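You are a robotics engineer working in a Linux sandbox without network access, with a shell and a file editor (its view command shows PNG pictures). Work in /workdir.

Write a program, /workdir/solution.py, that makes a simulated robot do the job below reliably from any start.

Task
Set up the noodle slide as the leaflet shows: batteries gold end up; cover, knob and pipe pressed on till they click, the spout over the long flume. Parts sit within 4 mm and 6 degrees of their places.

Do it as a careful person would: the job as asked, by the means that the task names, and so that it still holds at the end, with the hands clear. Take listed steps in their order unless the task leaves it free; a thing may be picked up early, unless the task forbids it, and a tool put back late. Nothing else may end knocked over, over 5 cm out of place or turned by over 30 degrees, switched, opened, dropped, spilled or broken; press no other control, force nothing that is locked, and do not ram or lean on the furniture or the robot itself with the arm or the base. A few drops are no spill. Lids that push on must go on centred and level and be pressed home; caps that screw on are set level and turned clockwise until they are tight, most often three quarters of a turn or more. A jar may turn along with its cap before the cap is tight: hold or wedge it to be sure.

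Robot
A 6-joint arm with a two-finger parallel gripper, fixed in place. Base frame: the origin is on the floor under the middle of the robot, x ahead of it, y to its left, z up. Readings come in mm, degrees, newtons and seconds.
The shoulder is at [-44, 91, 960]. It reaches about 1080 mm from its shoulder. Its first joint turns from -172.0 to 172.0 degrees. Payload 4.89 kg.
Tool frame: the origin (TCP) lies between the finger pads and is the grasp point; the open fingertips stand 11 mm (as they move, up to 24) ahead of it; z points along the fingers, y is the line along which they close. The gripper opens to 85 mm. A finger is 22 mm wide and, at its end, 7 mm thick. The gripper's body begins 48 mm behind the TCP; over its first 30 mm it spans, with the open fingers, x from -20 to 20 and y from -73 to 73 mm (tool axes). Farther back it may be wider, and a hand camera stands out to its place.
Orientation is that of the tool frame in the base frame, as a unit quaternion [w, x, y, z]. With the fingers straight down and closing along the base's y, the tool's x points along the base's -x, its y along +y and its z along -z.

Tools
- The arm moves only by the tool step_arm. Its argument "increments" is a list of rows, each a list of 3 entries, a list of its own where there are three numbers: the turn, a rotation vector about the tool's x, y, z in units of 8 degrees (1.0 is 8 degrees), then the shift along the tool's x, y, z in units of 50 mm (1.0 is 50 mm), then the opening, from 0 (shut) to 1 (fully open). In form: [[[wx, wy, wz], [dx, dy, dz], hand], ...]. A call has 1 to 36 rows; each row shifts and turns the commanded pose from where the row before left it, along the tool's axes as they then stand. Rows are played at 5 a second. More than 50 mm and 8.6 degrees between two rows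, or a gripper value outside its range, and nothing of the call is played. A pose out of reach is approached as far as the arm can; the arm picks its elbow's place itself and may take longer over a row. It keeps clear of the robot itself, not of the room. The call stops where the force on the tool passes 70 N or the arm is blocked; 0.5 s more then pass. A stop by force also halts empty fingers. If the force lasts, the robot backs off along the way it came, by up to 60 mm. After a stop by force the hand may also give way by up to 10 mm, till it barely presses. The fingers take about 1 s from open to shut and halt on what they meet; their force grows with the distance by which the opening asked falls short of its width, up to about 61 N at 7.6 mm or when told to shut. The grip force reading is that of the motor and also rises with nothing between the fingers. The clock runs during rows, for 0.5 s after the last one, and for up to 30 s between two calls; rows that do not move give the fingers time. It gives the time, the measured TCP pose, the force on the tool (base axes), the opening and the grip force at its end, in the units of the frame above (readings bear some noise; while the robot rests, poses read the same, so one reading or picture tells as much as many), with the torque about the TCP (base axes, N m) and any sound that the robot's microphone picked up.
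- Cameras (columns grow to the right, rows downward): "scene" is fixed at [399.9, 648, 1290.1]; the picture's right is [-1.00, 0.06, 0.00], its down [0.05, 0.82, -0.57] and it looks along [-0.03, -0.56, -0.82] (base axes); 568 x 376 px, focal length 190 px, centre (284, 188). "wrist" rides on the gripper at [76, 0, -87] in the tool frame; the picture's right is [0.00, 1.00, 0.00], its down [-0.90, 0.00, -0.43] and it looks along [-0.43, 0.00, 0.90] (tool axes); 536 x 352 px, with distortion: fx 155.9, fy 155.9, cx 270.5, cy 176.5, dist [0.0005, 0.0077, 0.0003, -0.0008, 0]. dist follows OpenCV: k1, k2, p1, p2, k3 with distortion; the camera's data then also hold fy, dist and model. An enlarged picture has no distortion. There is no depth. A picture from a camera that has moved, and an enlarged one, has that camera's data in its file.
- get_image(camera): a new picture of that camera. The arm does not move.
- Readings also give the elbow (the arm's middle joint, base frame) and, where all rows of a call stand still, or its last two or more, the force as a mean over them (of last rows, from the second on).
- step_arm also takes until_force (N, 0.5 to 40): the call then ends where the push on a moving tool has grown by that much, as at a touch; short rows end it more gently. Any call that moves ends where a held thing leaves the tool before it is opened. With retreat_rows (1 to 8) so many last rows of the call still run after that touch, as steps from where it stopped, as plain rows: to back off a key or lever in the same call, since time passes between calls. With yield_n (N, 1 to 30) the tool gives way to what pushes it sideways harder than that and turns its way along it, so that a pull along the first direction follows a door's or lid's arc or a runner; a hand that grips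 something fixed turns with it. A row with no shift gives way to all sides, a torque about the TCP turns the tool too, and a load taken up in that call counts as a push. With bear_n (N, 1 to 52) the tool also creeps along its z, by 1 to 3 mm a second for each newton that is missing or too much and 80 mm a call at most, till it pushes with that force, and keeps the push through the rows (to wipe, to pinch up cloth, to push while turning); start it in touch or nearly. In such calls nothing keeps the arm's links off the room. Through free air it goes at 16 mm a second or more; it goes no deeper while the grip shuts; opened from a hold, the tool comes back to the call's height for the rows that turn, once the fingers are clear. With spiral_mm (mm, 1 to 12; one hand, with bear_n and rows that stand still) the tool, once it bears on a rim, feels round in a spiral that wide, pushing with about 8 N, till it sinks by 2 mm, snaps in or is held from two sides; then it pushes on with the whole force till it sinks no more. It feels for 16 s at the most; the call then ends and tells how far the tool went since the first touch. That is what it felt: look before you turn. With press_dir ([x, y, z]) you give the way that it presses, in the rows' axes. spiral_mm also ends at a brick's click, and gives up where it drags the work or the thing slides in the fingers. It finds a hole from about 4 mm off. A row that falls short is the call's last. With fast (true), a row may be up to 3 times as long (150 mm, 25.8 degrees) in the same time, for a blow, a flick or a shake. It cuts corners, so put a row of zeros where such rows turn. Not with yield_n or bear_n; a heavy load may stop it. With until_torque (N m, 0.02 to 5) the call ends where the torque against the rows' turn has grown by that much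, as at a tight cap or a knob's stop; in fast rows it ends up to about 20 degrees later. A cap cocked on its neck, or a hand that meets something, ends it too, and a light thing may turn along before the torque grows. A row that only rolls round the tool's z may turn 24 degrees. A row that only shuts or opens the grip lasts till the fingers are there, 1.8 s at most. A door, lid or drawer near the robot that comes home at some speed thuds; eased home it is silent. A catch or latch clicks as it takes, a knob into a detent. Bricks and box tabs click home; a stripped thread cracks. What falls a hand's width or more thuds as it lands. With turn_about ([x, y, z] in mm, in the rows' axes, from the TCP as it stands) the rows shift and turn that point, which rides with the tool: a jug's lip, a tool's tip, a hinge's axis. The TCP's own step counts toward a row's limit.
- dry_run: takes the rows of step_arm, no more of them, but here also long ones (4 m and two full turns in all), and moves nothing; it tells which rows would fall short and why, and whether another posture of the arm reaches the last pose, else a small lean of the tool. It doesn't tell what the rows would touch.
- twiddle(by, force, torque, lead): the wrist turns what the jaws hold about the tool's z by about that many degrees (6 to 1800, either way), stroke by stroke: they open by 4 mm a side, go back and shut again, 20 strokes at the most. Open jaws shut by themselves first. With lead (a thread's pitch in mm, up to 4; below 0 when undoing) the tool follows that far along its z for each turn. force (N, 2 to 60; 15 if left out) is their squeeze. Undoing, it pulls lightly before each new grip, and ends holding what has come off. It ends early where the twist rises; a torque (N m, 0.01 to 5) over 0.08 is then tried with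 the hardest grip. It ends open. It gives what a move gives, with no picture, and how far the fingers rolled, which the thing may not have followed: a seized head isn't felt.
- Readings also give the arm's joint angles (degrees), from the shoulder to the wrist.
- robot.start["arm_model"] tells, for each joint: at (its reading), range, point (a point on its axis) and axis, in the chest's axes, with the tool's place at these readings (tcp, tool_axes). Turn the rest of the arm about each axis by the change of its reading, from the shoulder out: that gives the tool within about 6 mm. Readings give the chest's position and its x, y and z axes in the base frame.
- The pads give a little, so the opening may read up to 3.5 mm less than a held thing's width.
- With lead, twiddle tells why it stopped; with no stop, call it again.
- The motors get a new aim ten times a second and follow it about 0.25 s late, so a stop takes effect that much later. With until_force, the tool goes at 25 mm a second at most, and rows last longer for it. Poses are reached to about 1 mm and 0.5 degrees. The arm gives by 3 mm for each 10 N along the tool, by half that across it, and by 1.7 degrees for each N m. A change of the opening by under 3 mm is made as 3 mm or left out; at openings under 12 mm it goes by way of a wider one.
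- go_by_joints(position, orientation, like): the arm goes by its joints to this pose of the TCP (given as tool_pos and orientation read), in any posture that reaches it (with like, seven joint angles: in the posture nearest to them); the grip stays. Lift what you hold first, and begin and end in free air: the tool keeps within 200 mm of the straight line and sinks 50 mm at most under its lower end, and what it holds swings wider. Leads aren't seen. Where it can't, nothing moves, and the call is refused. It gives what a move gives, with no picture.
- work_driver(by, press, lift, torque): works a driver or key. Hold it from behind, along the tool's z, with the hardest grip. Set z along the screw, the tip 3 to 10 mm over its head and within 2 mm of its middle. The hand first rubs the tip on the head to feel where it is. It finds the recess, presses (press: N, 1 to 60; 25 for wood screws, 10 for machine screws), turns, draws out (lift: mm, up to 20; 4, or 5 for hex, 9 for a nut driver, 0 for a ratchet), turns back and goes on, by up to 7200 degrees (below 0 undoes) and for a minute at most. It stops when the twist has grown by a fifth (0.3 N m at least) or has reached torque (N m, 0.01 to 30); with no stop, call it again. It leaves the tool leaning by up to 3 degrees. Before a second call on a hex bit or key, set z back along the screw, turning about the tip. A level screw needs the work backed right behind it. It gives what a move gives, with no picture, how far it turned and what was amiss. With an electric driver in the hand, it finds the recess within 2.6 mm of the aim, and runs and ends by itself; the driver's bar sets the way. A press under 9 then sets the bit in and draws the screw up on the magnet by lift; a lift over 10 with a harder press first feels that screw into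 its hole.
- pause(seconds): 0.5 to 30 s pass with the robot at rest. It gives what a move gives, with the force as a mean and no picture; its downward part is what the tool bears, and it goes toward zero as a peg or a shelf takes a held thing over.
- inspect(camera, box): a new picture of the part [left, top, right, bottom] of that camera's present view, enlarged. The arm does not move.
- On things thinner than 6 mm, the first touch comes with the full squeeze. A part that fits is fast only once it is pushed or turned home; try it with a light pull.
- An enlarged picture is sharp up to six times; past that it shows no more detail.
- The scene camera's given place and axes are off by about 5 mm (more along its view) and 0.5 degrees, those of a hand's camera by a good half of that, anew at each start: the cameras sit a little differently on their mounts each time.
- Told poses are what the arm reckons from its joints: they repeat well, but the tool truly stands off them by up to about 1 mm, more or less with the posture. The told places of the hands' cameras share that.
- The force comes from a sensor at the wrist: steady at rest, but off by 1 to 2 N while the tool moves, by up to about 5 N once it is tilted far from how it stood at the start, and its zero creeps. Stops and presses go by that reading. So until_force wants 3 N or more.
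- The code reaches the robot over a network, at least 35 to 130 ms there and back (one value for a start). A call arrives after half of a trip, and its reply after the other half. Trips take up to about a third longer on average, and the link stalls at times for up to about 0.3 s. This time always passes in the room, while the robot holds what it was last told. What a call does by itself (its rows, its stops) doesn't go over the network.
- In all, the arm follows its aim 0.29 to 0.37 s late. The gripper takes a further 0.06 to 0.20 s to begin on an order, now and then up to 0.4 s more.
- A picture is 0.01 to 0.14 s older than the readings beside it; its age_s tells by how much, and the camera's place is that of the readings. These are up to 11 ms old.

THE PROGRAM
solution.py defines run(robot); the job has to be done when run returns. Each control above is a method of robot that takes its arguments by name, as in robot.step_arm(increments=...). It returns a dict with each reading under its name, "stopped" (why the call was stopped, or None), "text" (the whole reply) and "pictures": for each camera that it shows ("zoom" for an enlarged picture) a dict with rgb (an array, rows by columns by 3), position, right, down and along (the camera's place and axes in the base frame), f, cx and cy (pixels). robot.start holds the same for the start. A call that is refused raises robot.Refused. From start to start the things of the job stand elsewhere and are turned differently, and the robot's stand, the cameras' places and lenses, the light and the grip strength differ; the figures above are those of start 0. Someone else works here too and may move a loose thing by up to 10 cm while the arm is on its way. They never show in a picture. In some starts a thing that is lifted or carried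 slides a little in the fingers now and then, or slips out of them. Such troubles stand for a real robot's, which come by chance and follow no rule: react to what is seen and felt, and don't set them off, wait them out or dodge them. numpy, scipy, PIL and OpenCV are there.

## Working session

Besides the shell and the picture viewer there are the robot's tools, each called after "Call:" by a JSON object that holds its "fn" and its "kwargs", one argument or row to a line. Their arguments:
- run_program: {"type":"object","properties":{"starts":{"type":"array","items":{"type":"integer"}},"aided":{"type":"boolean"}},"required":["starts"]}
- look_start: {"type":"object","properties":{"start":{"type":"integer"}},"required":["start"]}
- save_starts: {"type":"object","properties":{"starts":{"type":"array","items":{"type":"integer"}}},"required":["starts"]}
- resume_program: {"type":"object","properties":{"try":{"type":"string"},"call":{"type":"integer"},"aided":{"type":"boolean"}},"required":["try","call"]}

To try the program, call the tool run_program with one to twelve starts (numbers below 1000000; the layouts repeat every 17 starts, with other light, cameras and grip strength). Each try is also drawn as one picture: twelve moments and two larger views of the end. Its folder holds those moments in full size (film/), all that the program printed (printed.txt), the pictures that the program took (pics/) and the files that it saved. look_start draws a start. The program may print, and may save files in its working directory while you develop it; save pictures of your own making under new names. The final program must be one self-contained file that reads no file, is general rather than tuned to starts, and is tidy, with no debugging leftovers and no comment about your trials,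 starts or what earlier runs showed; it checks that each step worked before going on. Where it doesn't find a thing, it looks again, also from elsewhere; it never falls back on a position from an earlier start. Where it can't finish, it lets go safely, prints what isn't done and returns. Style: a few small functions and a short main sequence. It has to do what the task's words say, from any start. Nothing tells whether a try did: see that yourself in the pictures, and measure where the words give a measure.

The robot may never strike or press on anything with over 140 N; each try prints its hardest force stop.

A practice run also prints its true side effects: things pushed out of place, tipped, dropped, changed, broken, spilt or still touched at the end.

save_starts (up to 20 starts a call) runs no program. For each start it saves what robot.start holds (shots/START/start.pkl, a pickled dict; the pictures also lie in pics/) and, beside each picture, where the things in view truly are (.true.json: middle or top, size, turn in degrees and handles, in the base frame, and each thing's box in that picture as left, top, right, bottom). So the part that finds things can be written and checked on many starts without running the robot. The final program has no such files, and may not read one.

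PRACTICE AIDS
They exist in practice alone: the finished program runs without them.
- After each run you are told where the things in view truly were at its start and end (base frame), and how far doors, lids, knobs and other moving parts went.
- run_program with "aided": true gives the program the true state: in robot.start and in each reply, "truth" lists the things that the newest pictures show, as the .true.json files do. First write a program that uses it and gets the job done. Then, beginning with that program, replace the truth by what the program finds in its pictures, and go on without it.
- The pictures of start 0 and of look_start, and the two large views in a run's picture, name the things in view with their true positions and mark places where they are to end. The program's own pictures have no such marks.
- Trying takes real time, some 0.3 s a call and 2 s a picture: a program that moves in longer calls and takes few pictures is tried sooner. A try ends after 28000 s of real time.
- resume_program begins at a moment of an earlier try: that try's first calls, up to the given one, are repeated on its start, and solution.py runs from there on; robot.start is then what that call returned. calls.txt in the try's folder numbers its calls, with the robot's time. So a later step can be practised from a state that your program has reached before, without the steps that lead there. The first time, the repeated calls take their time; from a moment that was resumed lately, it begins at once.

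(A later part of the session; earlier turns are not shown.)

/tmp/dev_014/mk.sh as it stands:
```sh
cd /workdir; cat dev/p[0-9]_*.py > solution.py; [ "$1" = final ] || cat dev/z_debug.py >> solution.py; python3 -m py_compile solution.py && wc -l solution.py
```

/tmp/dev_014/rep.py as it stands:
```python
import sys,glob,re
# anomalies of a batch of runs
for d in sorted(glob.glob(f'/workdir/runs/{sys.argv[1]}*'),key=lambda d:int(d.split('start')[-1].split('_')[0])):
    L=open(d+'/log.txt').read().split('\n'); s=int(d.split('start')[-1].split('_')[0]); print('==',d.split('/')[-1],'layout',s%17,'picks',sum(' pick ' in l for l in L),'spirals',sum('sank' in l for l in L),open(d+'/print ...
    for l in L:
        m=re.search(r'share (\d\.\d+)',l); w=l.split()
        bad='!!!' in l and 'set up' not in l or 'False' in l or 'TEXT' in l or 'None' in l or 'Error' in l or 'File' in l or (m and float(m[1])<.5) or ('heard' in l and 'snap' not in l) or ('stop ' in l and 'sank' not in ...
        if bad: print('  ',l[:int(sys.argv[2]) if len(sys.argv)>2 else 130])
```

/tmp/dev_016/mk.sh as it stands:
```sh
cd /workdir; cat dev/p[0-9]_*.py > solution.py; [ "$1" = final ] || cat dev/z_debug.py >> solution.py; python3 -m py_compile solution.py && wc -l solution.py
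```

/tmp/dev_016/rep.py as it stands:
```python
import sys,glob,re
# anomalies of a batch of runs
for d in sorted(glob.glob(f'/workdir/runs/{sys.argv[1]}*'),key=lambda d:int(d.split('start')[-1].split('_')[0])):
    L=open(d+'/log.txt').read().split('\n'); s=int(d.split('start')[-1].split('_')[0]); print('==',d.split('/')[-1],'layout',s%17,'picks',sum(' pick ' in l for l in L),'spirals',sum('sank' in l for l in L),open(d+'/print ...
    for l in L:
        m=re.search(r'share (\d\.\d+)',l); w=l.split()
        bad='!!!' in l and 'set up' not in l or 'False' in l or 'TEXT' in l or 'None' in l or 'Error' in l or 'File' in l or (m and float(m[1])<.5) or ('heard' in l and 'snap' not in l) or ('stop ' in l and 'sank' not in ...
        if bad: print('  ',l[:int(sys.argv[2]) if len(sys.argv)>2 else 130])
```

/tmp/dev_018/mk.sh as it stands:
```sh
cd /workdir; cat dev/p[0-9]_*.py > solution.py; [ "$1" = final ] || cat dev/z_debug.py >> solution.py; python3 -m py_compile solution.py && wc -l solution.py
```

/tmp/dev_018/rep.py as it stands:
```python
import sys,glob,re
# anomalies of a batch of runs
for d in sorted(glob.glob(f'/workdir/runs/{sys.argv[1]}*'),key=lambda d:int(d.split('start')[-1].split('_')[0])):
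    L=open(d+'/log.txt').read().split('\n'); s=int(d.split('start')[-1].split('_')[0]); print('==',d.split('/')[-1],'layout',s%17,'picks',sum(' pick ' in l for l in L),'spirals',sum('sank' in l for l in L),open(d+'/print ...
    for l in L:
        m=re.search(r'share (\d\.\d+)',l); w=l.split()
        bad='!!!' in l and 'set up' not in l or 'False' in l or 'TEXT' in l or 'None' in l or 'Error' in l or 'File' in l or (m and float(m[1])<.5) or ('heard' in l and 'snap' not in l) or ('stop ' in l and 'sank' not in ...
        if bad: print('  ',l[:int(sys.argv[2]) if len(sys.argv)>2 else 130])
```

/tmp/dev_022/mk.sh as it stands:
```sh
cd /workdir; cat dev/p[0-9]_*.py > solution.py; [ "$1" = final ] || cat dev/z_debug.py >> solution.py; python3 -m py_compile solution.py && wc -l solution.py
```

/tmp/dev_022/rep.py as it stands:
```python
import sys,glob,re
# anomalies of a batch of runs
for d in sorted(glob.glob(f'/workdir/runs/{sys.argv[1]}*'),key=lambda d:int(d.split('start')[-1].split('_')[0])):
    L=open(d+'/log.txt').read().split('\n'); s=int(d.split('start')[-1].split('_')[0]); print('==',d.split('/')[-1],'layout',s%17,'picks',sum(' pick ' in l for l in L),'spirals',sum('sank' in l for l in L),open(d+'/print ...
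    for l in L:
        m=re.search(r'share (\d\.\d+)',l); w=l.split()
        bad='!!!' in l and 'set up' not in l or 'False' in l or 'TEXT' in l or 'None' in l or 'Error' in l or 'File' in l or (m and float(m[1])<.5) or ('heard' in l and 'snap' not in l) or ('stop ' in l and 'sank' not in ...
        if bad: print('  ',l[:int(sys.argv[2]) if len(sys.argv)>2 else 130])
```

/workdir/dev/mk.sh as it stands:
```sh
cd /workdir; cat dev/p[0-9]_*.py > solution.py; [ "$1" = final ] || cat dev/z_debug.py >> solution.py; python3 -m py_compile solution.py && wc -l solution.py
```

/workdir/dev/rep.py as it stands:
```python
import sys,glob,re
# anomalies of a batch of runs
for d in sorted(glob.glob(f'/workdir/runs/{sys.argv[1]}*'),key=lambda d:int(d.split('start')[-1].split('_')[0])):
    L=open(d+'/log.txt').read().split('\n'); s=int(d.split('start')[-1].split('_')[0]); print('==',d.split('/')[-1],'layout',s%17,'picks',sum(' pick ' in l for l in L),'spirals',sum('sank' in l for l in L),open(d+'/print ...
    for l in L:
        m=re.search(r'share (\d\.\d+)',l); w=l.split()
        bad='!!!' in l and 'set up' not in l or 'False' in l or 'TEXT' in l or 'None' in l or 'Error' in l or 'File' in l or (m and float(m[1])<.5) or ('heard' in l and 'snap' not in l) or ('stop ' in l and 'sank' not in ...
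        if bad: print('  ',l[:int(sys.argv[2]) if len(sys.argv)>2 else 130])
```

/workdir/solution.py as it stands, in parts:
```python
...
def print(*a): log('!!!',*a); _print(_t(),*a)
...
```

Call:
{"fn": "run_program", "kwargs": {
  "starts": [1049,1071,1148,1110,2118,2117,2103,2113,2066,2024,2159,2054]
}}

```text
start 1049: the program ran to its end; ended at 1269 s after 553 calls; force stops 0; side effects: none; picture: runs/040_start1049/film.png
truly, at the start (base frame, mm): noodle slide base middle [530.0, 151.0, 776.0], turned -90.0 degrees; pump battery middle [405.0, -74.0, 767.0], turned -90.0 degrees; dipping cup middle [650.0, -87.0, 765.0], turned -90.0 degrees; tall pillar middle [658.0, 373.0, 800.0], turned -90.0 degrees; short pillar middle [381.0, 283.0, 771.0], turned -123.0 degrees; pump battery middle [405.0, -134.0, 767.0], turned -90.0 degrees; dipping cup middle [554.0, -77.0, 765.0], turned 120.0 degrees; tall pillar middle [596.0, 373.0, 800.0], turned -90.0 degrees; short pillar middle [515.0, 386.0, 771.0], turned -79.0 degrees; noodle basin middle [623.0, -214.0, 766.0], turned -90.0 degrees; noodle strainer middle [486.0, -217.0, 760.0], turned -90.0 degrees; short flume middle [614.0, 450.0, 770.0], turned -169.0 degrees; long flume middle [527.0, 546.0, 772.0], turned -180.0 degrees; battery cover middle [478.0, -89.0, 755.0], turned -90.0 degrees; flow knob middle [379.0, -178.0, 751.0], turned -5.0 degrees; spout pipe middle [446.0, 338.0, 755.0], turned -95.0 degrees
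truly, at the end (base frame, mm): noodle slide base middle [530.0, 151.0, 776.0], turned -90.0 degrees; dipping cup middle [459.0, 19.0, 781.0], turned -122.0 degrees; tall pillar middle [605.0, 106.0, 816.0], turned -106.0 degrees; short pillar middle [551.0, 104.0, 787.0], turned -145.0 degrees; dipping cup middle [459.0, 91.0, 781.0], turned 176.0 degrees; tall pillar middle [605.0, 211.0, 816.0], turned -107.0 degrees; short pillar middle [593.0, 42.0, 787.0], turned 161.0 degrees; noodle basin middle [487.0, 191.0, 782.0], turned -51.0 degrees; noodle strainer middle [486.0, 191.0, 802.0], turned -41.0 degrees; short flume middle [565.0, 84.0, 834.0], turned 124.0 degrees; long flume middle [606.0, 145.0, 893.0], turned -90.0 degrees; battery cover middle [556.0, 285.0, 811.0], turned -91.0 degrees; flow knob middle [531.0, 11.0, 767.0], turned 29.0 degrees; spout pipe middle [609.0, 278.0, 873.0], turned -88.0 degrees; pastry board middle [530.0, 151.0, 736.0], turned -90.0 degrees
1269 The noodle slide is set up.
cpu 220, 189 pictures

start 1071: the program ran to its end; ended at 1392 s after 603 calls; force stops 0; side effects: none; picture: runs/040_start1071/film.png
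truly, at the start (base frame, mm): noodle slide base middle [685.0, 300.0, 776.0], turned -90.0 degrees; pump battery middle [523.0, 303.0, 767.0], turned 169.0 degrees; dipping cup middle [805.0, 62.0, 765.0], turned -90.0 degrees; tall pillar middle [813.0, 522.0, 800.0], turned -90.0 degrees; short pillar middle [708.0, 520.0, 771.0], turned 0.0 degrees; pump battery middle [560.0, 15.0, 767.0], turned -90.0 degrees; dipping cup middle [704.0, 38.0, 765.0], turned -173.0 degrees; tall pillar middle [751.0, 522.0, 800.0], turned -90.0 degrees; short pillar middle [529.0, 415.0, 771.0], turned -179.0 degrees; noodle basin middle [831.0, -65.0, 766.0], turned 158.0 degrees; noodle strainer middle [640.0, -68.0, 760.0], turned -90.0 degrees; short flume middle [672.0, 618.0, 770.0], turned -180.0 degrees; long flume middle [639.0, 756.0, 766.0], turned 49.0 degrees; battery cover middle [526.0, 193.0, 755.0], turned 9.0 degrees; flow knob middle [530.0, 85.0, 751.0], turned 157.0 degrees; spout pipe middle [610.0, 516.0, 755.0], turned 92.0 degrees
truly, at the end (base frame, mm): noodle slide base middle [685.0, 300.0, 776.0], turned -90.0 degrees; dipping cup middle [614.0, 168.0, 781.0], turned -49.0 degrees; tall pillar middle [760.0, 255.0, 816.0], turned -130.0 degrees; short pillar middle [747.0, 192.0, 787.0], turned 2.0 degrees; dipping cup middle [613.0, 240.0, 781.0], turned -123.0 degrees; tall pillar middle [760.0, 360.0, 816.0], turned -119.0 degrees; short pillar middle [706.0, 254.0, 787.0], turned 157.0 degrees; noodle basin middle [639.0, 340.0, 782.0], turned -171.0 degrees; noodle strainer middle [641.0, 340.0, 802.0], turned -52.0 degrees; short flume middle [719.0, 234.0, 834.0], turned 124.0 degrees; long flume middle [760.0, 294.0, 893.0], turned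 -90.0 degrees; battery cover middle [711.0, 434.0, 811.0], turned 90.0 degrees; flow knob middle [685.0, 160.0, 767.0], turned 162.0 degrees; spout pipe middle [763.0, 428.0, 873.0], turned -90.0 degrees; pastry board middle [685.0, 300.0, 736.0], turned -90.0 degrees
 946 long flume: the long flume doesn't go down into its place
 974 long flume: the long flume doesn't go down into its place
1084 pipe: the arm stopped in row 7: the held thing left the tool; the commanded pose is now the measured one
1392 The noodle slide is set up.
cpu 245, 205 pictures

start 1148: the program ran to its end; ended at 1271 s after 580 calls; force stops 0; side effects: none; picture: runs/040_start1148/film.png
truly, at the start (base frame, mm): noodle slide base middle [635.0, 250.0, 776.0], turned -90.0 degrees; pump battery middle [494.0, 95.0, 767.0], turned -16.0 degrees; dipping cup middle [755.0, 12.0, 765.0], turned -90.0 degrees; tall pillar middle [763.0, 472.0, 800.0], turned -90.0 degrees; short pillar middle [474.0, 223.0, 771.0], turned 169.0 degrees; pump battery middle [480.0, -32.0, 767.0], turned 180.0 degrees; dipping cup middle [665.0, 12.0, 765.0], turned -90.0 degrees; tall pillar middle [701.0, 472.0, 800.0], turned -90.0 degrees; short pillar middle [483.0, 418.0, 771.0], turned -148.0 degrees; noodle basin middle [727.0, -115.0, 766.0], turned -90.0 degrees; noodle strainer middle [590.0, -118.0, 760.0], turned -90.0 degrees; short flume middle [622.0, 568.0, 770.0], turned -180.0 degrees; long flume middle [633.0, 645.0, 772.0], turned -180.0 degrees; battery cover middle [583.0, 10.0, 755.0], turned -90.0 degrees; flow knob middle [472.0, -119.0, 751.0], turned -102.0 degrees; spout pipe middle [478.0, 483.0, 736.0], turned -29.0 degrees
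truly, at the end (base frame, mm): noodle slide base middle [635.0, 250.0, 776.0], turned -90.0 degrees; dipping cup middle [562.0, 119.0, 781.0], turned -40.0 degrees; tall pillar middle [710.0, 205.0, 816.0], turned -103.0 degrees; short pillar middle [656.0, 204.0, 787.0], turned 164.0 degrees; dipping cup middle [564.0, 190.0, 781.0], turned -35.0 degrees; tall pillar middle [710.0, 310.0, 816.0], turned -110.0 degrees; short pillar middle [697.0, 142.0, 787.0], turned -175.0 degrees; noodle basin middle [590.0, 289.0, 782.0], turned -57.0 degrees; noodle strainer middle [590.0, 290.0, 802.0], turned -37.0 degrees; short flume middle [670.0, 184.0, 834.0], turned 124.0 degrees; long flume middle [710.0, 244.0, 893.0], turned -90.0 degrees; battery cover middle [661.0, 384.0, 811.0], turned -90.0 degrees; flow knob middle [635.0, 110.0, 767.0], turned -69.0 degrees; spout pipe middle [713.0, 378.0, 873.0], turned -89.0 degrees; pastry board middle [635.0, 250.0, 736.0], turned -90.0 degrees
 906 pipe: the pipe isn't where it was
1270 The noodle slide is set up.
cpu 225, 199 pictures

start 1110: the program ran to its end; ended at 1356 s after 589 calls; force stops 0; side effects: none; picture: runs/040_start1110/film.png
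truly, at the start (base frame, mm): noodle slide base middle [635.0, 250.0, 776.0], turned -90.0 degrees; pump battery middle [486.0, 40.0, 767.0], turned 43.0 degrees; dipping cup middle [775.0, -7.0, 765.0], turned -179.0 degrees; tall pillar middle [763.0, 472.0, 800.0], turned -90.0 degrees; short pillar middle [537.0, 451.0, 771.0], turned 164.0 degrees; pump battery middle [579.0, 42.0, 767.0], turned 145.0 degrees; dipping cup middle [685.0, 27.0, 765.0], turned -161.0 degrees; tall pillar middle [701.0, 472.0, 800.0], turned -90.0 degrees; short pillar middle [577.0, 472.0, 771.0], turned -90.0 degrees; noodle basin middle [727.0, -115.0, 766.0], turned -90.0 degrees; noodle strainer middle [560.0, -84.0, 760.0], turned 0.0 degrees; short flume middle [588.0, 572.0, 770.0], turned 15.0 degrees; long flume middle [610.0, 701.0, 769.0], turned -154.0 degrees; battery cover middle [458.0, 137.0, 752.0], turned 39.0 degrees; flow knob middle [456.0, -87.0, 743.0], turned -83.0 degrees; spout pipe middle [452.0, 435.0, 749.0], turned 148.0 degrees
truly, at the end (base frame, mm): noodle slide base middle [635.0, 250.0, 776.0], turned -90.0 degrees; dipping cup middle [565.0, 119.0, 781.0], turned 154.0 degrees; tall pillar middle [710.0, 205.0, 816.0], turned -108.0 degrees; short pillar middle [656.0, 205.0, 787.0], turned 144.0 degrees; dipping cup middle [563.0, 190.0, 781.0], turned -146.0 degrees; tall pillar middle [710.0, 310.0, 816.0], turned -111.0 degrees; short pillar middle [697.0, 142.0, 787.0], turned -123.0 degrees; noodle basin middle [592.0, 290.0, 782.0], turned -49.0 degrees; noodle strainer middle [592.0, 289.0, 802.0], turned 49.0 degrees; short flume middle [670.0, 184.0, 834.0], turned 124.0 degrees; long flume middle [710.0, 245.0, 893.0],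 turned -90.0 degrees; battery cover middle [661.0, 384.0, 811.0], turned 89.0 degrees; flow knob middle [635.0, 110.0, 767.0], turned -166.0 degrees; spout pipe middle [714.0, 378.0, 873.0], turned -89.0 degrees; pastry board middle [635.0, 250.0, 736.0], turned -90.0 degrees
1355 The noodle slide is set up.
cpu 251, 199 pictures

start 2118: the program ran to its end; ended at 1176 s after 542 calls; force stops 0; side effects: none; picture: runs/040_start2118/film.png
truly, at the start (base frame, mm): noodle slide base middle [535.0, 200.0, 776.0], turned -90.0 degrees; pump battery middle [433.0, -17.0, 767.0], turned -8.0 degrees; dipping cup middle [655.0, -38.0, 765.0], turned -90.0 degrees; tall pillar middle [663.0, 422.0, 800.0], turned -90.0 degrees; short pillar middle [383.0, 422.0, 771.0], turned 95.0 degrees; pump battery middle [387.0, 29.0, 767.0], turned 104.0 degrees; dipping cup middle [565.0, -38.0, 765.0], turned -90.0 degrees; tall pillar middle [601.0, 422.0, 800.0], turned -90.0 degrees; short pillar middle [420.0, 412.0, 771.0], turned 91.0 degrees; noodle basin middle [656.0, -161.0, 766.0], turned -83.0 degrees; noodle strainer middle [490.0, -168.0, 760.0], turned -90.0 degrees; short flume middle [584.0, 483.0, 770.0], turned 5.0 degrees; long flume middle [570.0, 662.0, 766.0], turned 41.0 degrees; battery cover middle [483.0, -40.0, 755.0], turned -90.0 degrees; flow knob middle [403.0, -150.0, 751.0], turned -90.0 degrees; spout pipe middle [351.0, 295.0, 760.0], turned -2.0 degrees
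truly, at the end (base frame, mm): noodle slide base middle [535.0, 200.0, 776.0], turned -90.0 degrees; dipping cup middle [464.0, 68.0, 781.0], turned -112.0 degrees; tall pillar middle [610.0, 155.0, 816.0], turned -116.0 degrees; short pillar middle [556.0, 154.0, 787.0], turned 78.0 degrees; dipping cup middle [463.0, 140.0, 781.0], turned -44.0 degrees; tall pillar middle [610.0, 260.0, 816.0], turned -112.0 degrees; short pillar middle [597.0, 92.0, 787.0], turned 53.0 degrees; noodle basin middle [489.0, 240.0, 782.0], turned -41.0 degrees; noodle strainer middle [490.0, 239.0, 802.0], turned -39.0 degrees; short flume middle [570.0, 134.0, 834.0], turned 124.0 degrees; long flume middle [610.0, 194.0, 893.0], turned -90.0 degrees; battery cover middle [561.0, 334.0, 811.0], turned -91.0 degrees; flow knob middle [535.0, 60.0, 767.0], turned -60.0 degrees; spout pipe middle [614.0, 327.0, 873.0], turned -89.0 degrees; pastry board middle [535.0, 200.0, 736.0], turned -90.0 degrees; noodle slide leaflet middle [815.0, 200.0, 863.0], turned -90.0 degrees
1176 The noodle slide is set up.
cpu 220, 189 pictures

start 2117: the program ran to its end; ended at 1174 s after 548 calls; force stops 0; side effects: none; picture: runs/040_start2117/film.png
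truly, at the start (base frame, mm): noodle slide base middle [635.0, 250.0, 776.0], turned -90.0 degrees; pump battery middle [494.0, 95.0, 767.0], turned -16.0 degrees; dipping cup middle [755.0, 12.0, 765.0], turned -90.0 degrees; tall pillar middle [763.0, 472.0, 800.0], turned -90.0 degrees; short pillar middle [474.0, 223.0, 771.0], turned 169.0 degrees; pump battery middle [480.0, -32.0, 767.0], turned 180.0 degrees; dipping cup middle [665.0, 12.0, 765.0], turned -90.0 degrees; tall pillar middle [701.0, 472.0, 800.0], turned -90.0 degrees; short pillar middle [483.0, 418.0, 771.0], turned -148.0 degrees; noodle basin middle [727.0, -115.0, 766.0], turned -90.0 degrees; noodle strainer middle [590.0, -118.0, 760.0], turned -90.0 degrees; short flume middle [622.0, 568.0, 770.0], turned -180.0 degrees; long flume middle [633.0, 645.0, 772.0], turned -180.0 degrees; battery cover middle [583.0, 10.0, 755.0], turned -90.0 degrees; flow knob middle [472.0, -119.0, 751.0], turned -102.0 degrees; spout pipe middle [477.0, 483.0, 736.0], turned -26.0 degrees
truly, at the end (base frame, mm): noodle slide base middle [635.0, 250.0, 776.0], turned -90.0 degrees; dipping cup middle [564.0, 119.0, 781.0], turned -122.0 degrees; tall pillar middle [710.0, 206.0, 816.0], turned -100.0 degrees; short pillar middle [656.0, 204.0, 787.0], turned 171.0 degrees; dipping cup middle [564.0, 191.0, 781.0], turned -46.0 degrees; tall pillar middle [710.0, 311.0, 816.0], turned -103.0 degrees; short pillar middle [697.0, 142.0, 787.0], turned 179.0 degrees; noodle basin middle [591.0, 290.0, 782.0], turned -59.0 degrees; noodle strainer middle [590.0, 290.0, 802.0], turned -41.0 degrees; short flume middle [670.0, 183.0, 834.0], turned 123.0 degrees; long flume middle [710.0, 245.0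, 893.0], turned -90.0 degrees; battery cover middle [661.0, 384.0, 811.0], turned -90.0 degrees; flow knob middle [635.0, 110.0, 767.0], turned -71.0 degrees; spout pipe middle [713.0, 378.0, 873.0], turned -90.0 degrees; pastry board middle [635.0, 250.0, 736.0], turned -90.0 degrees
1174 The noodle slide is set up.
cpu 211, 189 pictures

start 2103: the program ran to its end; ended at 1292 s after 549 calls; force stops 0; side effects: none; picture: runs/040_start2103/film.png
truly, at the start (base frame, mm): noodle slide base middle [530.0, 151.0, 776.0], turned -90.0 degrees; pump battery middle [405.0, -74.0, 767.0], turned -90.0 degrees; dipping cup middle [650.0, -87.0, 765.0], turned -90.0 degrees; tall pillar middle [658.0, 373.0, 800.0], turned -90.0 degrees; short pillar middle [381.0, 283.0, 771.0], turned -123.0 degrees; pump battery middle [405.0, -134.0, 767.0], turned -90.0 degrees; dipping cup middle [554.0, -77.0, 765.0], turned 120.0 degrees; tall pillar middle [596.0, 373.0, 800.0], turned -90.0 degrees; short pillar middle [515.0, 386.0, 771.0], turned -79.0 degrees; noodle basin middle [623.0, -214.0, 766.0], turned -90.0 degrees; noodle strainer middle [486.0, -217.0, 760.0], turned -90.0 degrees; short flume middle [614.0, 450.0, 770.0], turned -169.0 degrees; long flume middle [527.0, 546.0, 772.0], turned -180.0 degrees; battery cover middle [478.0, -89.0, 755.0], turned -90.0 degrees; flow knob middle [379.0, -178.0, 751.0], turned -5.0 degrees; spout pipe middle [446.0, 338.0, 755.0], turned -95.0 degrees
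truly, at the end (base frame, mm): noodle slide base middle [530.0, 151.0, 776.0], turned -90.0 degrees; dipping cup middle [459.0, 19.0, 781.0], turned -105.0 degrees; tall pillar middle [605.0, 106.0, 816.0], turned -120.0 degrees; short pillar middle [551.0, 105.0, 787.0], turned -144.0 degrees; dipping cup middle [459.0, 91.0, 781.0], turned 179.0 degrees; tall pillar middle [605.0, 211.0, 816.0], turned -107.0 degrees; short pillar middle [593.0, 43.0, 787.0], turned 158.0 degrees; noodle basin middle [485.0, 190.0, 782.0], turned -50.0 degrees; noodle strainer middle [486.0, 190.0, 802.0], turned -57.0 degrees; short flume middle [565.0, 84.0, 834.0], turned 124.0 degrees; long flume middle [605.0, 145.0, 893.0], turned -90.0 degrees; battery cover middle [556.0, 285.0, 811.0], turned -90.0 degrees; flow knob middle [531.0, 11.0, 767.0], turned 38.0 degrees; spout pipe middle [608.0, 278.0, 873.0], turned -90.0 degrees; pastry board middle [530.0, 151.0, 736.0], turned -90.0 degrees
 522 strainer: the strainer isn't where it was
1292 The noodle slide is set up.
cpu 223, 192 pictures

start 2113: the program ran to its end; ended at 1338 s after 580 calls; force stops 0; side effects: none; picture: runs/040_start2113/film.png
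truly, at the start (base frame, mm): noodle slide base middle [635.0, 250.0, 776.0], turned -90.0 degrees; pump battery middle [486.0, 40.0, 767.0], turned 43.0 degrees; dipping cup middle [775.0, -7.0, 765.0], turned -179.0 degrees; tall pillar middle [763.0, 472.0, 800.0], turned -90.0 degrees; short pillar middle [537.0, 451.0, 771.0], turned 164.0 degrees; pump battery middle [579.0, 42.0, 767.0], turned 145.0 degrees; dipping cup middle [685.0, 27.0, 765.0], turned -161.0 degrees; tall pillar middle [701.0, 472.0, 800.0], turned -90.0 degrees; short pillar middle [577.0, 472.0, 771.0], turned -90.0 degrees; noodle basin middle [727.0, -115.0, 766.0], turned -90.0 degrees; noodle strainer middle [560.0, -84.0, 760.0], turned 0.0 degrees; short flume middle [588.0, 572.0, 770.0], turned 15.0 degrees; long flume middle [610.0, 701.0, 769.0], turned -154.0 degrees; battery cover middle [458.0, 137.0, 752.0], turned 39.0 degrees; flow knob middle [456.0, -87.0, 743.0], turned -83.0 degrees; spout pipe middle [452.0, 435.0, 749.0], turned 148.0 degrees
truly, at the end (base frame, mm): noodle slide base middle [635.0, 250.0, 776.0], turned -90.0 degrees; dipping cup middle [564.0, 119.0, 781.0], turned -126.0 degrees; tall pillar middle [710.0, 205.0, 816.0], turned -109.0 degrees; short pillar middle [656.0, 204.0, 787.0], turned 156.0 degrees; dipping cup middle [564.0, 190.0, 781.0], turned -151.0 degrees; tall pillar middle [710.0, 311.0, 816.0], turned -96.0 degrees; short pillar middle [698.0, 142.0, 787.0], turned -124.0 degrees; noodle basin middle [591.0, 290.0, 782.0], turned -59.0 degrees; noodle strainer middle [591.0, 291.0, 802.0], turned 48.0 degrees; short flume middle [669.0, 185.0, 834.0], turned 124.0 degrees; long flume middle [710.0, 245.0, 893.0],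 turned -89.0 degrees; battery cover middle [661.0, 384.0, 811.0], turned 90.0 degrees; flow knob middle [635.0, 110.0, 767.0], turned 165.0 degrees; spout pipe middle [713.0, 378.0, 873.0], turned -90.0 degrees; pastry board middle [635.0, 250.0, 736.0], turned -90.0 degrees
1338 The noodle slide is set up.
cpu 255, 199 pictures

start 2066: the program ran to its end; ended at 1238 s after 574 calls; force stops 0; side effects: none; picture: runs/040_start2066/film.png
truly, at the start (base frame, mm): noodle slide base middle [635.0, 250.0, 776.0], turned -90.0 degrees; pump battery middle [494.0, 95.0, 767.0], turned -16.0 degrees; dipping cup middle [755.0, 12.0, 765.0], turned -90.0 degrees; tall pillar middle [763.0, 472.0, 800.0], turned -90.0 degrees; short pillar middle [474.0, 223.0, 771.0], turned 169.0 degrees; pump battery middle [480.0, -32.0, 767.0], turned 180.0 degrees; dipping cup middle [665.0, 12.0, 765.0], turned -90.0 degrees; tall pillar middle [701.0, 472.0, 800.0], turned -90.0 degrees; short pillar middle [483.0, 418.0, 771.0], turned -148.0 degrees; noodle basin middle [727.0, -115.0, 766.0], turned -90.0 degrees; noodle strainer middle [590.0, -118.0, 760.0], turned -90.0 degrees; short flume middle [622.0, 568.0, 770.0], turned -180.0 degrees; long flume middle [633.0, 645.0, 772.0], turned -180.0 degrees; battery cover middle [583.0, 10.0, 755.0], turned -90.0 degrees; flow knob middle [472.0, -119.0, 751.0], turned -102.0 degrees; spout pipe middle [478.0, 483.0, 736.0], turned -29.0 degrees
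truly, at the end (base frame, mm): noodle slide base middle [635.0, 250.0, 776.0], turned -90.0 degrees; dipping cup middle [563.0, 119.0, 781.0], turned -122.0 degrees; tall pillar middle [711.0, 205.0, 816.0], turned -105.0 degrees; short pillar middle [656.0, 204.0, 787.0], turned 163.0 degrees; dipping cup middle [564.0, 191.0, 781.0], turned -42.0 degrees; tall pillar middle [710.0, 310.0, 816.0], turned -95.0 degrees; short pillar middle [697.0, 142.0, 787.0], turned -179.0 degrees; noodle basin middle [591.0, 289.0, 782.0], turned -58.0 degrees; noodle strainer middle [592.0, 290.0, 802.0], turned -39.0 degrees; short flume middle [670.0, 184.0, 834.0], turned 124.0 degrees; long flume middle [711.0, 243.0, 893.0], turned -90.0 degrees; battery cover middle [661.0, 384.0, 811.0], turned -90.0 degrees; flow knob middle [635.0, 110.0, 767.0], turned -68.0 degrees; spout pipe middle [714.0, 377.0, 873.0], turned -88.0 degrees; pastry board middle [635.0, 250.0, 736.0], turned -90.0 degrees
1095 cup: the arm stopped in row 7: the held thing left the tool; the commanded pose is now the measured one
1238 The noodle slide is set up.
cpu 228, 196 pictures

start 2024: the program ran to its end; ended at 1566 s after 674 calls; force stops 0; side effects: none; picture: runs/040_start2024/film.png
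truly, at the start (base frame, mm): noodle slide base middle [635.0, 300.0, 776.0], turned -90.0 degrees; pump battery middle [503.0, 87.0, 767.0], turned 160.0 degrees; dipping cup middle [755.0, 62.0, 765.0], turned -90.0 degrees; tall pillar middle [763.0, 522.0, 800.0], turned -90.0 degrees; short pillar middle [476.0, 458.0, 771.0], turned -162.0 degrees; pump battery middle [481.0, -17.0, 767.0], turned 57.0 degrees; dipping cup middle [665.0, 62.0, 765.0], turned -90.0 degrees; tall pillar middle [701.0, 522.0, 800.0], turned -90.0 degrees; short pillar middle [577.0, 522.0, 771.0], turned -90.0 degrees; noodle basin middle [760.0, -74.0, 766.0], turned -92.0 degrees; noodle strainer middle [590.0, -68.0, 760.0], turned -90.0 degrees; short flume middle [622.0, 618.0, 770.0], turned 180.0 degrees; long flume middle [741.0, 714.0, 772.0], turned -23.0 degrees; battery cover middle [585.0, 40.0, 755.0], turned 164.0 degrees; flow knob middle [454.0, -85.0, 743.0], turned -78.0 degrees; spout pipe middle [518.0, 528.0, 750.0], turned -82.0 degrees
truly, at the end (base frame, mm): noodle slide base middle [635.0, 300.0, 776.0], turned -90.0 degrees; dipping cup middle [564.0, 168.0, 781.0], turned -49.0 degrees; tall pillar middle [710.0, 255.0, 816.0], turned -117.0 degrees; short pillar middle [656.0, 254.0, 787.0], turned 177.0 degrees; dipping cup middle [564.0, 241.0, 781.0], turned -50.0 degrees; tall pillar middle [710.0, 360.0, 816.0], turned -100.0 degrees; short pillar middle [697.0, 192.0, 787.0], turned -161.0 degrees; noodle basin middle [591.0, 339.0, 782.0], turned -53.0 degrees; noodle strainer middle [591.0, 340.0, 802.0], turned -46.0 degrees; short flume middle [669.0, 234.0, 834.0], turned 124.0 degrees; long flume middle [710.0, 295.0, 893.0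], turned -90.0 degrees; battery cover middle [661.0, 434.0, 811.0], turned 91.0 degrees; flow knob middle [635.0, 160.0, 767.0], turned 51.0 degrees; spout pipe middle [713.0, 427.0, 873.0], turned -90.0 degrees; pastry board middle [635.0, 300.0, 736.0], turned -90.0 degrees
 140 battery: the arm stopped in row 7: the held thing left the tool; the commanded pose is now the measured one
 414 cover: the fingers missed the cover
 425 cover: the cover isn't where it was
1566 The noodle slide is set up.
cpu 287, 228 pictures

start 2159: the program ran to its end; ended at 1222 s after 544 calls; force stops 0; side effects: none; picture: runs/040_start2159/film.png
truly, at the start (base frame, mm): noodle slide base middle [685.0, 300.0, 776.0], turned -90.0 degrees; pump battery middle [523.0, 303.0, 767.0], turned 169.0 degrees; dipping cup middle [805.0, 62.0, 765.0], turned -90.0 degrees; tall pillar middle [813.0, 522.0, 800.0], turned -90.0 degrees; short pillar middle [708.0, 520.0, 771.0], turned 0.0 degrees; pump battery middle [560.0, 15.0, 767.0], turned -90.0 degrees; dipping cup middle [704.0, 38.0, 765.0], turned -173.0 degrees; tall pillar middle [751.0, 522.0, 800.0], turned -90.0 degrees; short pillar middle [529.0, 415.0, 771.0], turned -179.0 degrees; noodle basin middle [831.0, -65.0, 766.0], turned 158.0 degrees; noodle strainer middle [640.0, -68.0, 760.0], turned -90.0 degrees; short flume middle [672.0, 618.0, 770.0], turned -180.0 degrees; long flume middle [639.0, 756.0, 766.0], turned 49.0 degrees; battery cover middle [526.0, 193.0, 755.0], turned 9.0 degrees; flow knob middle [530.0, 85.0, 751.0], turned 157.0 degrees; spout pipe middle [610.0, 516.0, 755.0], turned 92.0 degrees
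truly, at the end (base frame, mm): noodle slide base middle [685.0, 300.0, 776.0], turned -90.0 degrees; dipping cup middle [612.0, 168.0, 781.0], turned -47.0 degrees; tall pillar middle [760.0, 255.0, 816.0], turned -107.0 degrees; short pillar middle [747.0, 192.0, 787.0], turned -4.0 degrees; dipping cup middle [614.0, 240.0, 781.0], turned -130.0 degrees; tall pillar middle [760.0, 360.0, 816.0], turned -102.0 degrees; short pillar middle [705.0, 254.0, 787.0], turned 157.0 degrees; noodle basin middle [641.0, 340.0, 782.0], turned -175.0 degrees; noodle strainer middle [641.0, 340.0, 802.0], turned -52.0 degrees; short flume middle [719.0, 233.0, 834.0], turned 124.0 degrees; long flume middle [761.0, 295.0, 893.0], turned -90.0 degrees; battery cover middle [711.0, 434.0, 811.0], turned 90.0 degrees; flow knob middle [685.0, 160.0, 767.0], turned 158.0 degrees; spout pipe middle [763.0, 428.0, 873.0], turned -89.0 degrees; pastry board middle [685.0, 300.0, 736.0], turned -90.0 degrees
1222 The noodle slide is set up.
cpu 230, 189 pictures

start 2054: the program ran to its end; ended at 1301 s after 559 calls; force stops 0; side effects: none; picture: runs/040_start2054/film.png
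truly, at the start (base frame, mm): noodle slide base middle [585.0, 200.0, 776.0], turned -90.0 degrees; pump battery middle [485.0, 0.0, 767.0], turned -31.0 degrees; dipping cup middle [769.0, -54.0, 759.0], turned -174.0 degrees; tall pillar middle [713.0, 422.0, 800.0], turned -90.0 degrees; short pillar middle [433.0, 555.0, 771.0], turned -140.0 degrees; pump battery middle [460.0, -85.0, 767.0], turned -90.0 degrees; dipping cup middle [577.0, -41.0, 765.0], turned 24.0 degrees; tall pillar middle [651.0, 422.0, 800.0], turned -90.0 degrees; short pillar middle [428.0, 333.0, 771.0], turned 90.0 degrees; noodle basin middle [677.0, -165.0, 766.0], turned -90.0 degrees; noodle strainer middle [540.0, -168.0, 760.0], turned -90.0 degrees; short flume middle [572.0, 518.0, 770.0], turned 180.0 degrees; long flume middle [575.0, 607.0, 772.0], turned 2.0 degrees; battery cover middle [413.0, 86.0, 753.0], turned -41.0 degrees; flow knob middle [435.0, 159.0, 751.0], turned -131.0 degrees; spout pipe middle [429.0, 419.0, 736.0], turned 48.0 degrees
truly, at the end (base frame, mm): noodle slide base middle [585.0, 200.0, 776.0], turned -90.0 degrees; dipping cup middle [514.0, 68.0, 781.0], turned 116.0 degrees; tall pillar middle [660.0, 155.0, 816.0], turned -117.0 degrees; short pillar middle [647.0, 91.0, 787.0], turned -178.0 degrees; dipping cup middle [513.0, 140.0, 781.0], turned 76.0 degrees; tall pillar middle [660.0, 260.0, 816.0], turned -107.0 degrees; short pillar middle [606.0, 154.0, 787.0], turned 61.0 degrees; noodle basin middle [540.0, 240.0, 782.0], turned -50.0 degrees; noodle strainer middle [541.0, 240.0, 802.0], turned -42.0 degrees; short flume middle [619.0, 133.0, 834.0], turned 124.0 degrees; long flume middle [659.0, 193.0, 893.0], turned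 -90.0 degrees; battery cover middle [611.0, 334.0, 811.0], turned 91.0 degrees; flow knob middle [585.0, 60.0, 767.0], turned -144.0 degrees; spout pipe middle [664.0, 327.0, 873.0], turned -87.0 degrees; pastry board middle [585.0, 200.0, 736.0], turned -90.0 degrees; noodle slide leaflet middle [865.0, 200.0, 863.0], turned -90.0 degrees
 962 pipe: the pipe isn't where it was
1301 The noodle slide is set up.
cpu 226, 192 pictures
```

```bash
cd /workdir; python3 dev/rep.py 040 170 | grep -v "^==.*spirals.*pictures$" | cut -c1-170; echo; awk '$1>=895 && $1<=1075' runs/040_start1071/log.txt | cut -c1-210
```

```text
    943 c406 lower (False_, 11, [0.6, 0.7, 12.7], lean 18) [0s v142]
    946 c408 !!! long flume: the long flume doesnt go down into its place
    971 c415 lower (False_, 11, [0.8, 0.3, 12.8], lean 18) [0s v144]
    974 c417 !!! long flume: the long flume doesnt go down into its place
   1084 c462    stop stopped in row 7: the held thing left the tool; the commanded pose is now the measured one 
   1084 c462 !!! pipe: the arm stopped in row 7: the held thing left the tool; the commanded pose is now the measured one
    906 c417 !!! pipe: the pipe isnt where it was
    140 c50    stop stopped in row 7: the held thing left the tool; the commanded pose is now the measured one 
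    140 c50 !!! battery: the arm stopped in row 7: the held thing left the tool; the commanded pose is now the measured one
    170 c65 locate (battery, share 0.11, [423.5, 90.4]) [5s v25]
    282 c109 locate (battery, share 0.02, [450.0, 90.4]) [4s v40]
    414 c161 !!! cover: the fingers missed the cover
    425 c167 !!! cover: the cover isnt where it was
    962 c417 !!! pipe: the pipe isnt where it was
   1241 c531 locate (cup, share 0.34, [284.9, 22.7]) [3s v178]
   1095 c505    stop stopped in row 7: the held thing left the tool; the commanded pose is now the measured one 
   1095 c505 !!! cup: the arm stopped in row 7: the held thing left the tool; the commanded pose is now the measured one
    522 c228 !!! strainer: the strainer isnt where it was
    678 c292 pick (short pillar, share 0.44, lean 0 slant 0 roll -86 w 23.6) [1s v102]
    242 c94 locate (cover, share 0.38, [325.0, 50.9]) [5s v38]
    345 c145 locate (knob, share 0.48, [267.0, 85.0]) [5s v52]
    395 c162 locate (knob, share 0.42, [107.5, 85.2]) [5s v57]
    468 c186 pick (knob, share 0.46, lean 0 slant 0 roll 9 w 25.6) [1s v65]
    888 c418 locate (pipe, share 0.09, [279.4, 95.6]) [6s v146]
    856 c389 locate (long flume, share 0.29, [471.8, 138.9]) [7s v136]

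 910 c399 pick (long flume, share 0.95, lean 8 slant 15 roll -5 w 38.1) [0s v139]
 922 c402 measure_hold (True_, share 0.76, [-3.3, 0.2, 3.8], [0.0, -2.1, 0.1]) [0s v140]
 922 c403 check_base (True, share 0.88, ([684.9, 300.5, 742.9], yaw -90.0 tilt 0.0)) [0s v142]
 925 c405    touch at 12.9 F [0.0, 0.0, 2.0]
 943 c406 lower (False_, 11, [0.6, 0.7, 12.7], lean 18) [0s v142]
 946 c408 !!! long flume: the long flume doesnt go down into its place
 948 c411 measure_hold (True_, share 0.71, [-4.0, 0.5, 4.3], [0.1, -2.5, -0.1]) [1s v142]
 948 c412 check_base (True, share 0.79, ([684.5, 299.9, 742.9], yaw -89.8 tilt 0.0)) [0s v144]
 953 c414    touch at 12.7 F [0.0, -1.0, 1.0]
 971 c415 lower (False_, 11, [0.8, 0.3, 12.8], lean 18) [0s v144]
 974 c417 !!! long flume: the long flume doesnt go down into its place
 982 c420 measure_hold (True_, share 0.70, [-2.6, 0.5, 5.5], [0.1, -3.7, 0.4]) [1s v144]
 987 c422    touch at 3.8 F [-1.0, 0.0, 0.0]
 987 c422 lower (True_, 0, [0.1, -0.3, 3.8], lean 19) [0s v145]
1002 c430 best_match (long flume, (0.88, [644.1, -62.0, 772.8], yaw -6.1 tilt 0.0)) [7s v148]
1002 c430 locate (long flume, share 0.87, [408.2, 83.7]) [7s v145]
1020 c435 pick (long flume, share 0.93, lean 0 slant 0 roll -13 w 38.1) [0s v148]
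1027 c437 measure_hold (True_, share 0.94, [0.2, 0.4, 0.0], [0.0, -0.1, 0.1]) [0s v149]
1027 c438 check_base (True, share 0.81, ([684.6, 299.9, 742.9], yaw -90.0 tilt 0.0)) [0s v151]
1032 c440    touch at 0.5 F [-0.0, -0.0, 1.0]
1032 c440 lower (True_, 11, [0.2, -0.4, 0.5], lean 0) [0s v151]
1052 c450 check_base (True, share 0.89, ([684.6, 300.2, 742.8], yaw -90.0 tilt 0.0)) [0s v155]
1052 c450 locate (long flume, share 0.90, [0.7, 0.5]) [1s v151]
1062 c456 best_match (pipe, (0.96, [610.5, 516.0, 756.2], yaw 92.2 tilt 93.0)) [5s v158]
1062 c456 locate (pipe, share 0.96, [198.0, 177.8]) [5s v155]
```

```bash
cd /workdir; awk '$1>=115 && $1<=520' runs/040_start2024/log.txt | grep -v check_base | cut -c1-190
```

```text
 123 c44 best_match (battery, (0.83, [480.2, -16.1, 768.1], yaw -108.8 tilt 0.0)) [3s v21]
 123 c44 locate (battery, share 0.82, [500.6, 0.0]) [3s v18]
 137 c49 pick (battery, share 0.89, lean 0 slant 0 roll -2 w 25.6) [1s v21]
 140 c50    stop stopped in row 7: the held thing left the tool; the commanded pose is now the measured one 
 140 c50 !!! battery: the arm stopped in row 7: the held thing left the tool; the commanded pose is now the measured one
 154 c59 best_match (battery, (0.92, [498.7, 60.1, 756.6], yaw 178.1 tilt 90.1)) [3s v25]
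 154 c59 best_match (battery, (0.76, [503.9, 100.8, 768.1], yaw -29.4 tilt 0.0)) [2s v25]
 170 c65 best_match (battery, (0.93, [498.9, 60.4, 756.8], yaw -177.0 tilt 90.4)) [4s v28]
 170 c65 locate (battery, share 0.11, [423.5, 90.4]) [5s v25]
 189 c70 pick (battery, share 0.94, lean 3 slant 90 roll 84 w 25.6) [3s v28]
 201 c73 measure_hold (True_, share 0.79, [2.2, -1.4, 1.1], [0.0, -0.3, 0.2]) [0s v29]
 205 c75    touch at -0.6 F [0.0, 0.0, -0.0]
 205 c75 lower (True_, 0, [0.4, 0.1, -0.6], lean 1) [0s v30]
 222 c83 best_match (battery, (0.79, [504.0, 101.0, 768.1], yaw -29.8 tilt 0.0)) [4s v33]
 222 c83 locate (battery, share 0.78, [383.5, 0.0]) [4s v30]
 236 c88 pick (battery, share 0.80, lean 0 slant 0 roll -4 w 25.6) [1s v33]
 244 c90 measure_hold (True_, share 0.92, [0.6, -1.7, 0.9], [-0.3, 0.4, 0.0]) [0s v34]
 251 c93    touch at 1.6 F [1.0, 0.0, 0.0]
 251 c93 lower (True_, 30, [-0.5, -0.1, 1.6], lean 0) [0s v36]
 271 c103 locate (battery, share 0.90, [0.8, 0.7]) [1s v36]
 282 c109 best_match (battery, (0.94, [504.4, -1.5, 756.5], yaw -21.3 tilt 90.4)) [4s v43]
 282 c109 locate (battery, share 0.02, [450.0, 90.4]) [4s v40]
 299 c114 pick (battery, share 0.92, lean 30 slant 60 roll 75 w 25.6) [1s v43]
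 310 c117 measure_hold (True_, share 0.63, [1.6, -1.0, 1.1], [0.0, -0.7, -0.6]) [1s v44]
 315 c119    touch at 0.9 F [2.0, -3.0, -4.0]
 315 c119 lower (True_, 0, [0.8, 0.8, 0.9], lean 61) [0s v45]
 330 c127 best_match (battery, (0.81, [545.4, 100.4, 768.1], yaw -17.3 tilt 0.0)) [3s v48]
 330 c127 locate (battery, share 0.81, [339.7, 0.0]) [4s v45]
 343 c132 pick (battery, share 0.78, lean 0 slant 0 roll 3 w 26.0) [1s v48]
 351 c134 measure_hold (True_, share 0.92, [1.1, -1.5, 0.9], [0.0, 0.1, 0.0]) [0s v49]
 355 c137    touch at 30.3 F [1.0, 1.0, -2.0]
 363 c138    stop stopped in row 3: it sank and bears again, or is held from two sides; the commanded pose is now the measured one [-0.6, -1.9, 0.1]
 363 c138 lower (True_, 30, [-0.3, -0.8, 1.5], lean 1) [0s v51]
 383 c148 locate (battery, share 0.89, [0.7, 1.0]) [1s v51]
 394 c154 best_match (cover, (0.96, [584.1, 40.7, 757.0], yaw 164.4 tilt 0.0)) [7s v58]
 394 c154 locate (cover, share 0.96, [405.2, 74.4]) [7s v55]
 414 c161 !!! cover: the fingers missed the cover
 425 c167 best_match (cover, (0.95, [521.9, 63.7, 757.0], yaw 166.6 tilt 0.0)) [8s v62]
 425 c167 !!! cover: the cover isnt where it was
 443 c173 best_match (cover, (0.98, [521.9, 63.9, 757.0], yaw 166.7 tilt 0.0)) [7s v65]
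 443 c173 locate (cover, share 0.98, [399.7, 76.7]) [8s v62]
 462 c178 pick (cover, share 0.95, lean 0 slant 0 roll -85 w 66.0) [0s v65]
 469 c180 measure_hold (True_, share 0.98, [-1.6, -1.4, -0.5], [-0.0, 2.4, 0.2]) [0s v66]
 475 c183    touch at 1.7 F [2.0, 1.0, 0.0]
 475 c183 lower (True_, 20, [0.6, 0.5, 1.7], lean 3) [0s v68]
 491 c193 locate (cover, share 0.98, [0.9, 1.2]) [1s v68]
 494 c194    grip asked 0.0 reads 0.0
 516 c211    heard snap F [-3.3, 0.0, 25.7]
```

View /workdir/runs/040_start2024/film.png

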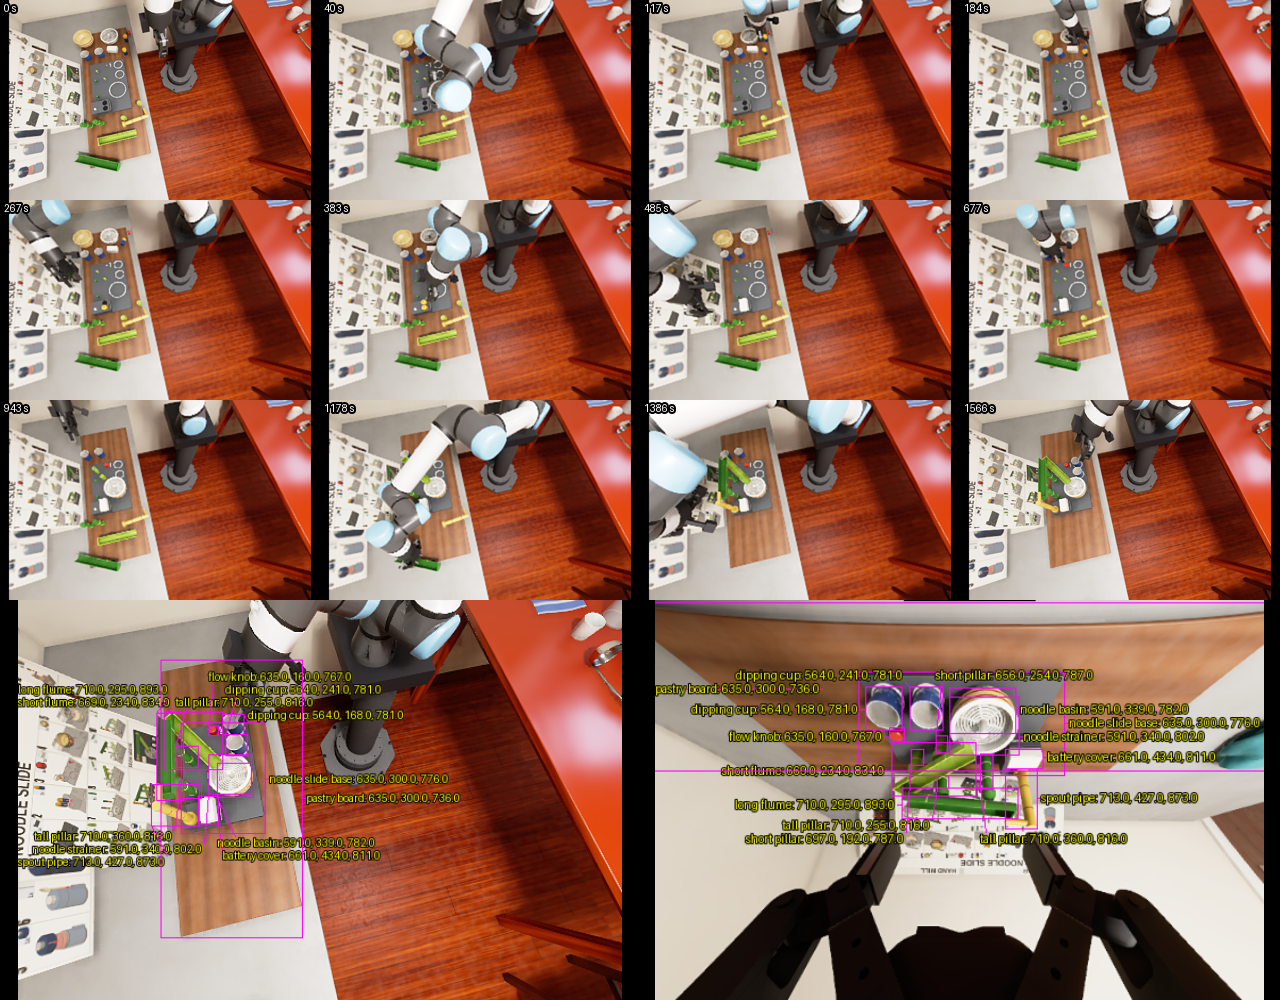

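```bash
cd /workdir; sh dev/mk.sh final; awk 'length>120{print FILENAME": "FNR": "length}' solution.py; python3 -m pyflakes solution.py 2>&1 | head; python3 - <<'E'
import ast,re
src=open('/workdir/solution.py').read(); t=ast.parse(src)
names=set()
for n in ast.walk(t):
    if isinstance(n,(ast.FunctionDef,ast.ClassDef)): names.add(n.name)
    if isinstance(n,ast.Name) and isinstance(n.ctx,ast.Store) and n.id.isupper(): names.add(n.id)
    if isinstance(n,ast.alias): names.add((n.asname or n.name).split('.')[0])
print('used once:',[n for n in names if len(re.findall(r'\b'+n+r'\b',src))<2])
print(re.findall(r'.*\b(?:open\(|pickle|truth|debug|trial|TODO).*',src))
E
grep -n "#" solution.py | grep -v "# ------" ; sed -n 1,30p solution.py; md5sum solution.py
```

```text
1762 solution.py
python3.13: No module named pyflakes
used once: []
[]
928:# In the board's frame: the table, the board, the side wall, the leaflets at the back, and the room that parts take up.
"""Sets up the noodle slide in the leaflet's order.

Every part is found by fitting its model to the hand camera's pictures, taken with a grasp that suits both where it
lies and where it goes, measured again in the fingers, seated by feel, and looked at once more in its place.
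Lengths are in mm and angles in degrees. A pose is a 4 x 4 matrix in the robot's base frame.
"""
from contextlib import suppress
from dataclasses import dataclass, field
from functools import cache, cached_property
from itertools import product, repeat

import cv2
import numpy as np
from scipy import ndimage
from scipy.linalg import block_diag
from scipy.spatial import KDTree
from scipy.spatial.transform import Rotation

# ---------------------------------------------------------------- poses

UP = np.array([0., 0., 1.])


class Trouble(Exception):
    """A step didn't go as planned."""


class FellShort(Trouble):
    """The arm stopped short of a pose, with nothing in its way."""

9b169a0ad0e563730b872e02cfc324d2  solution.py
```

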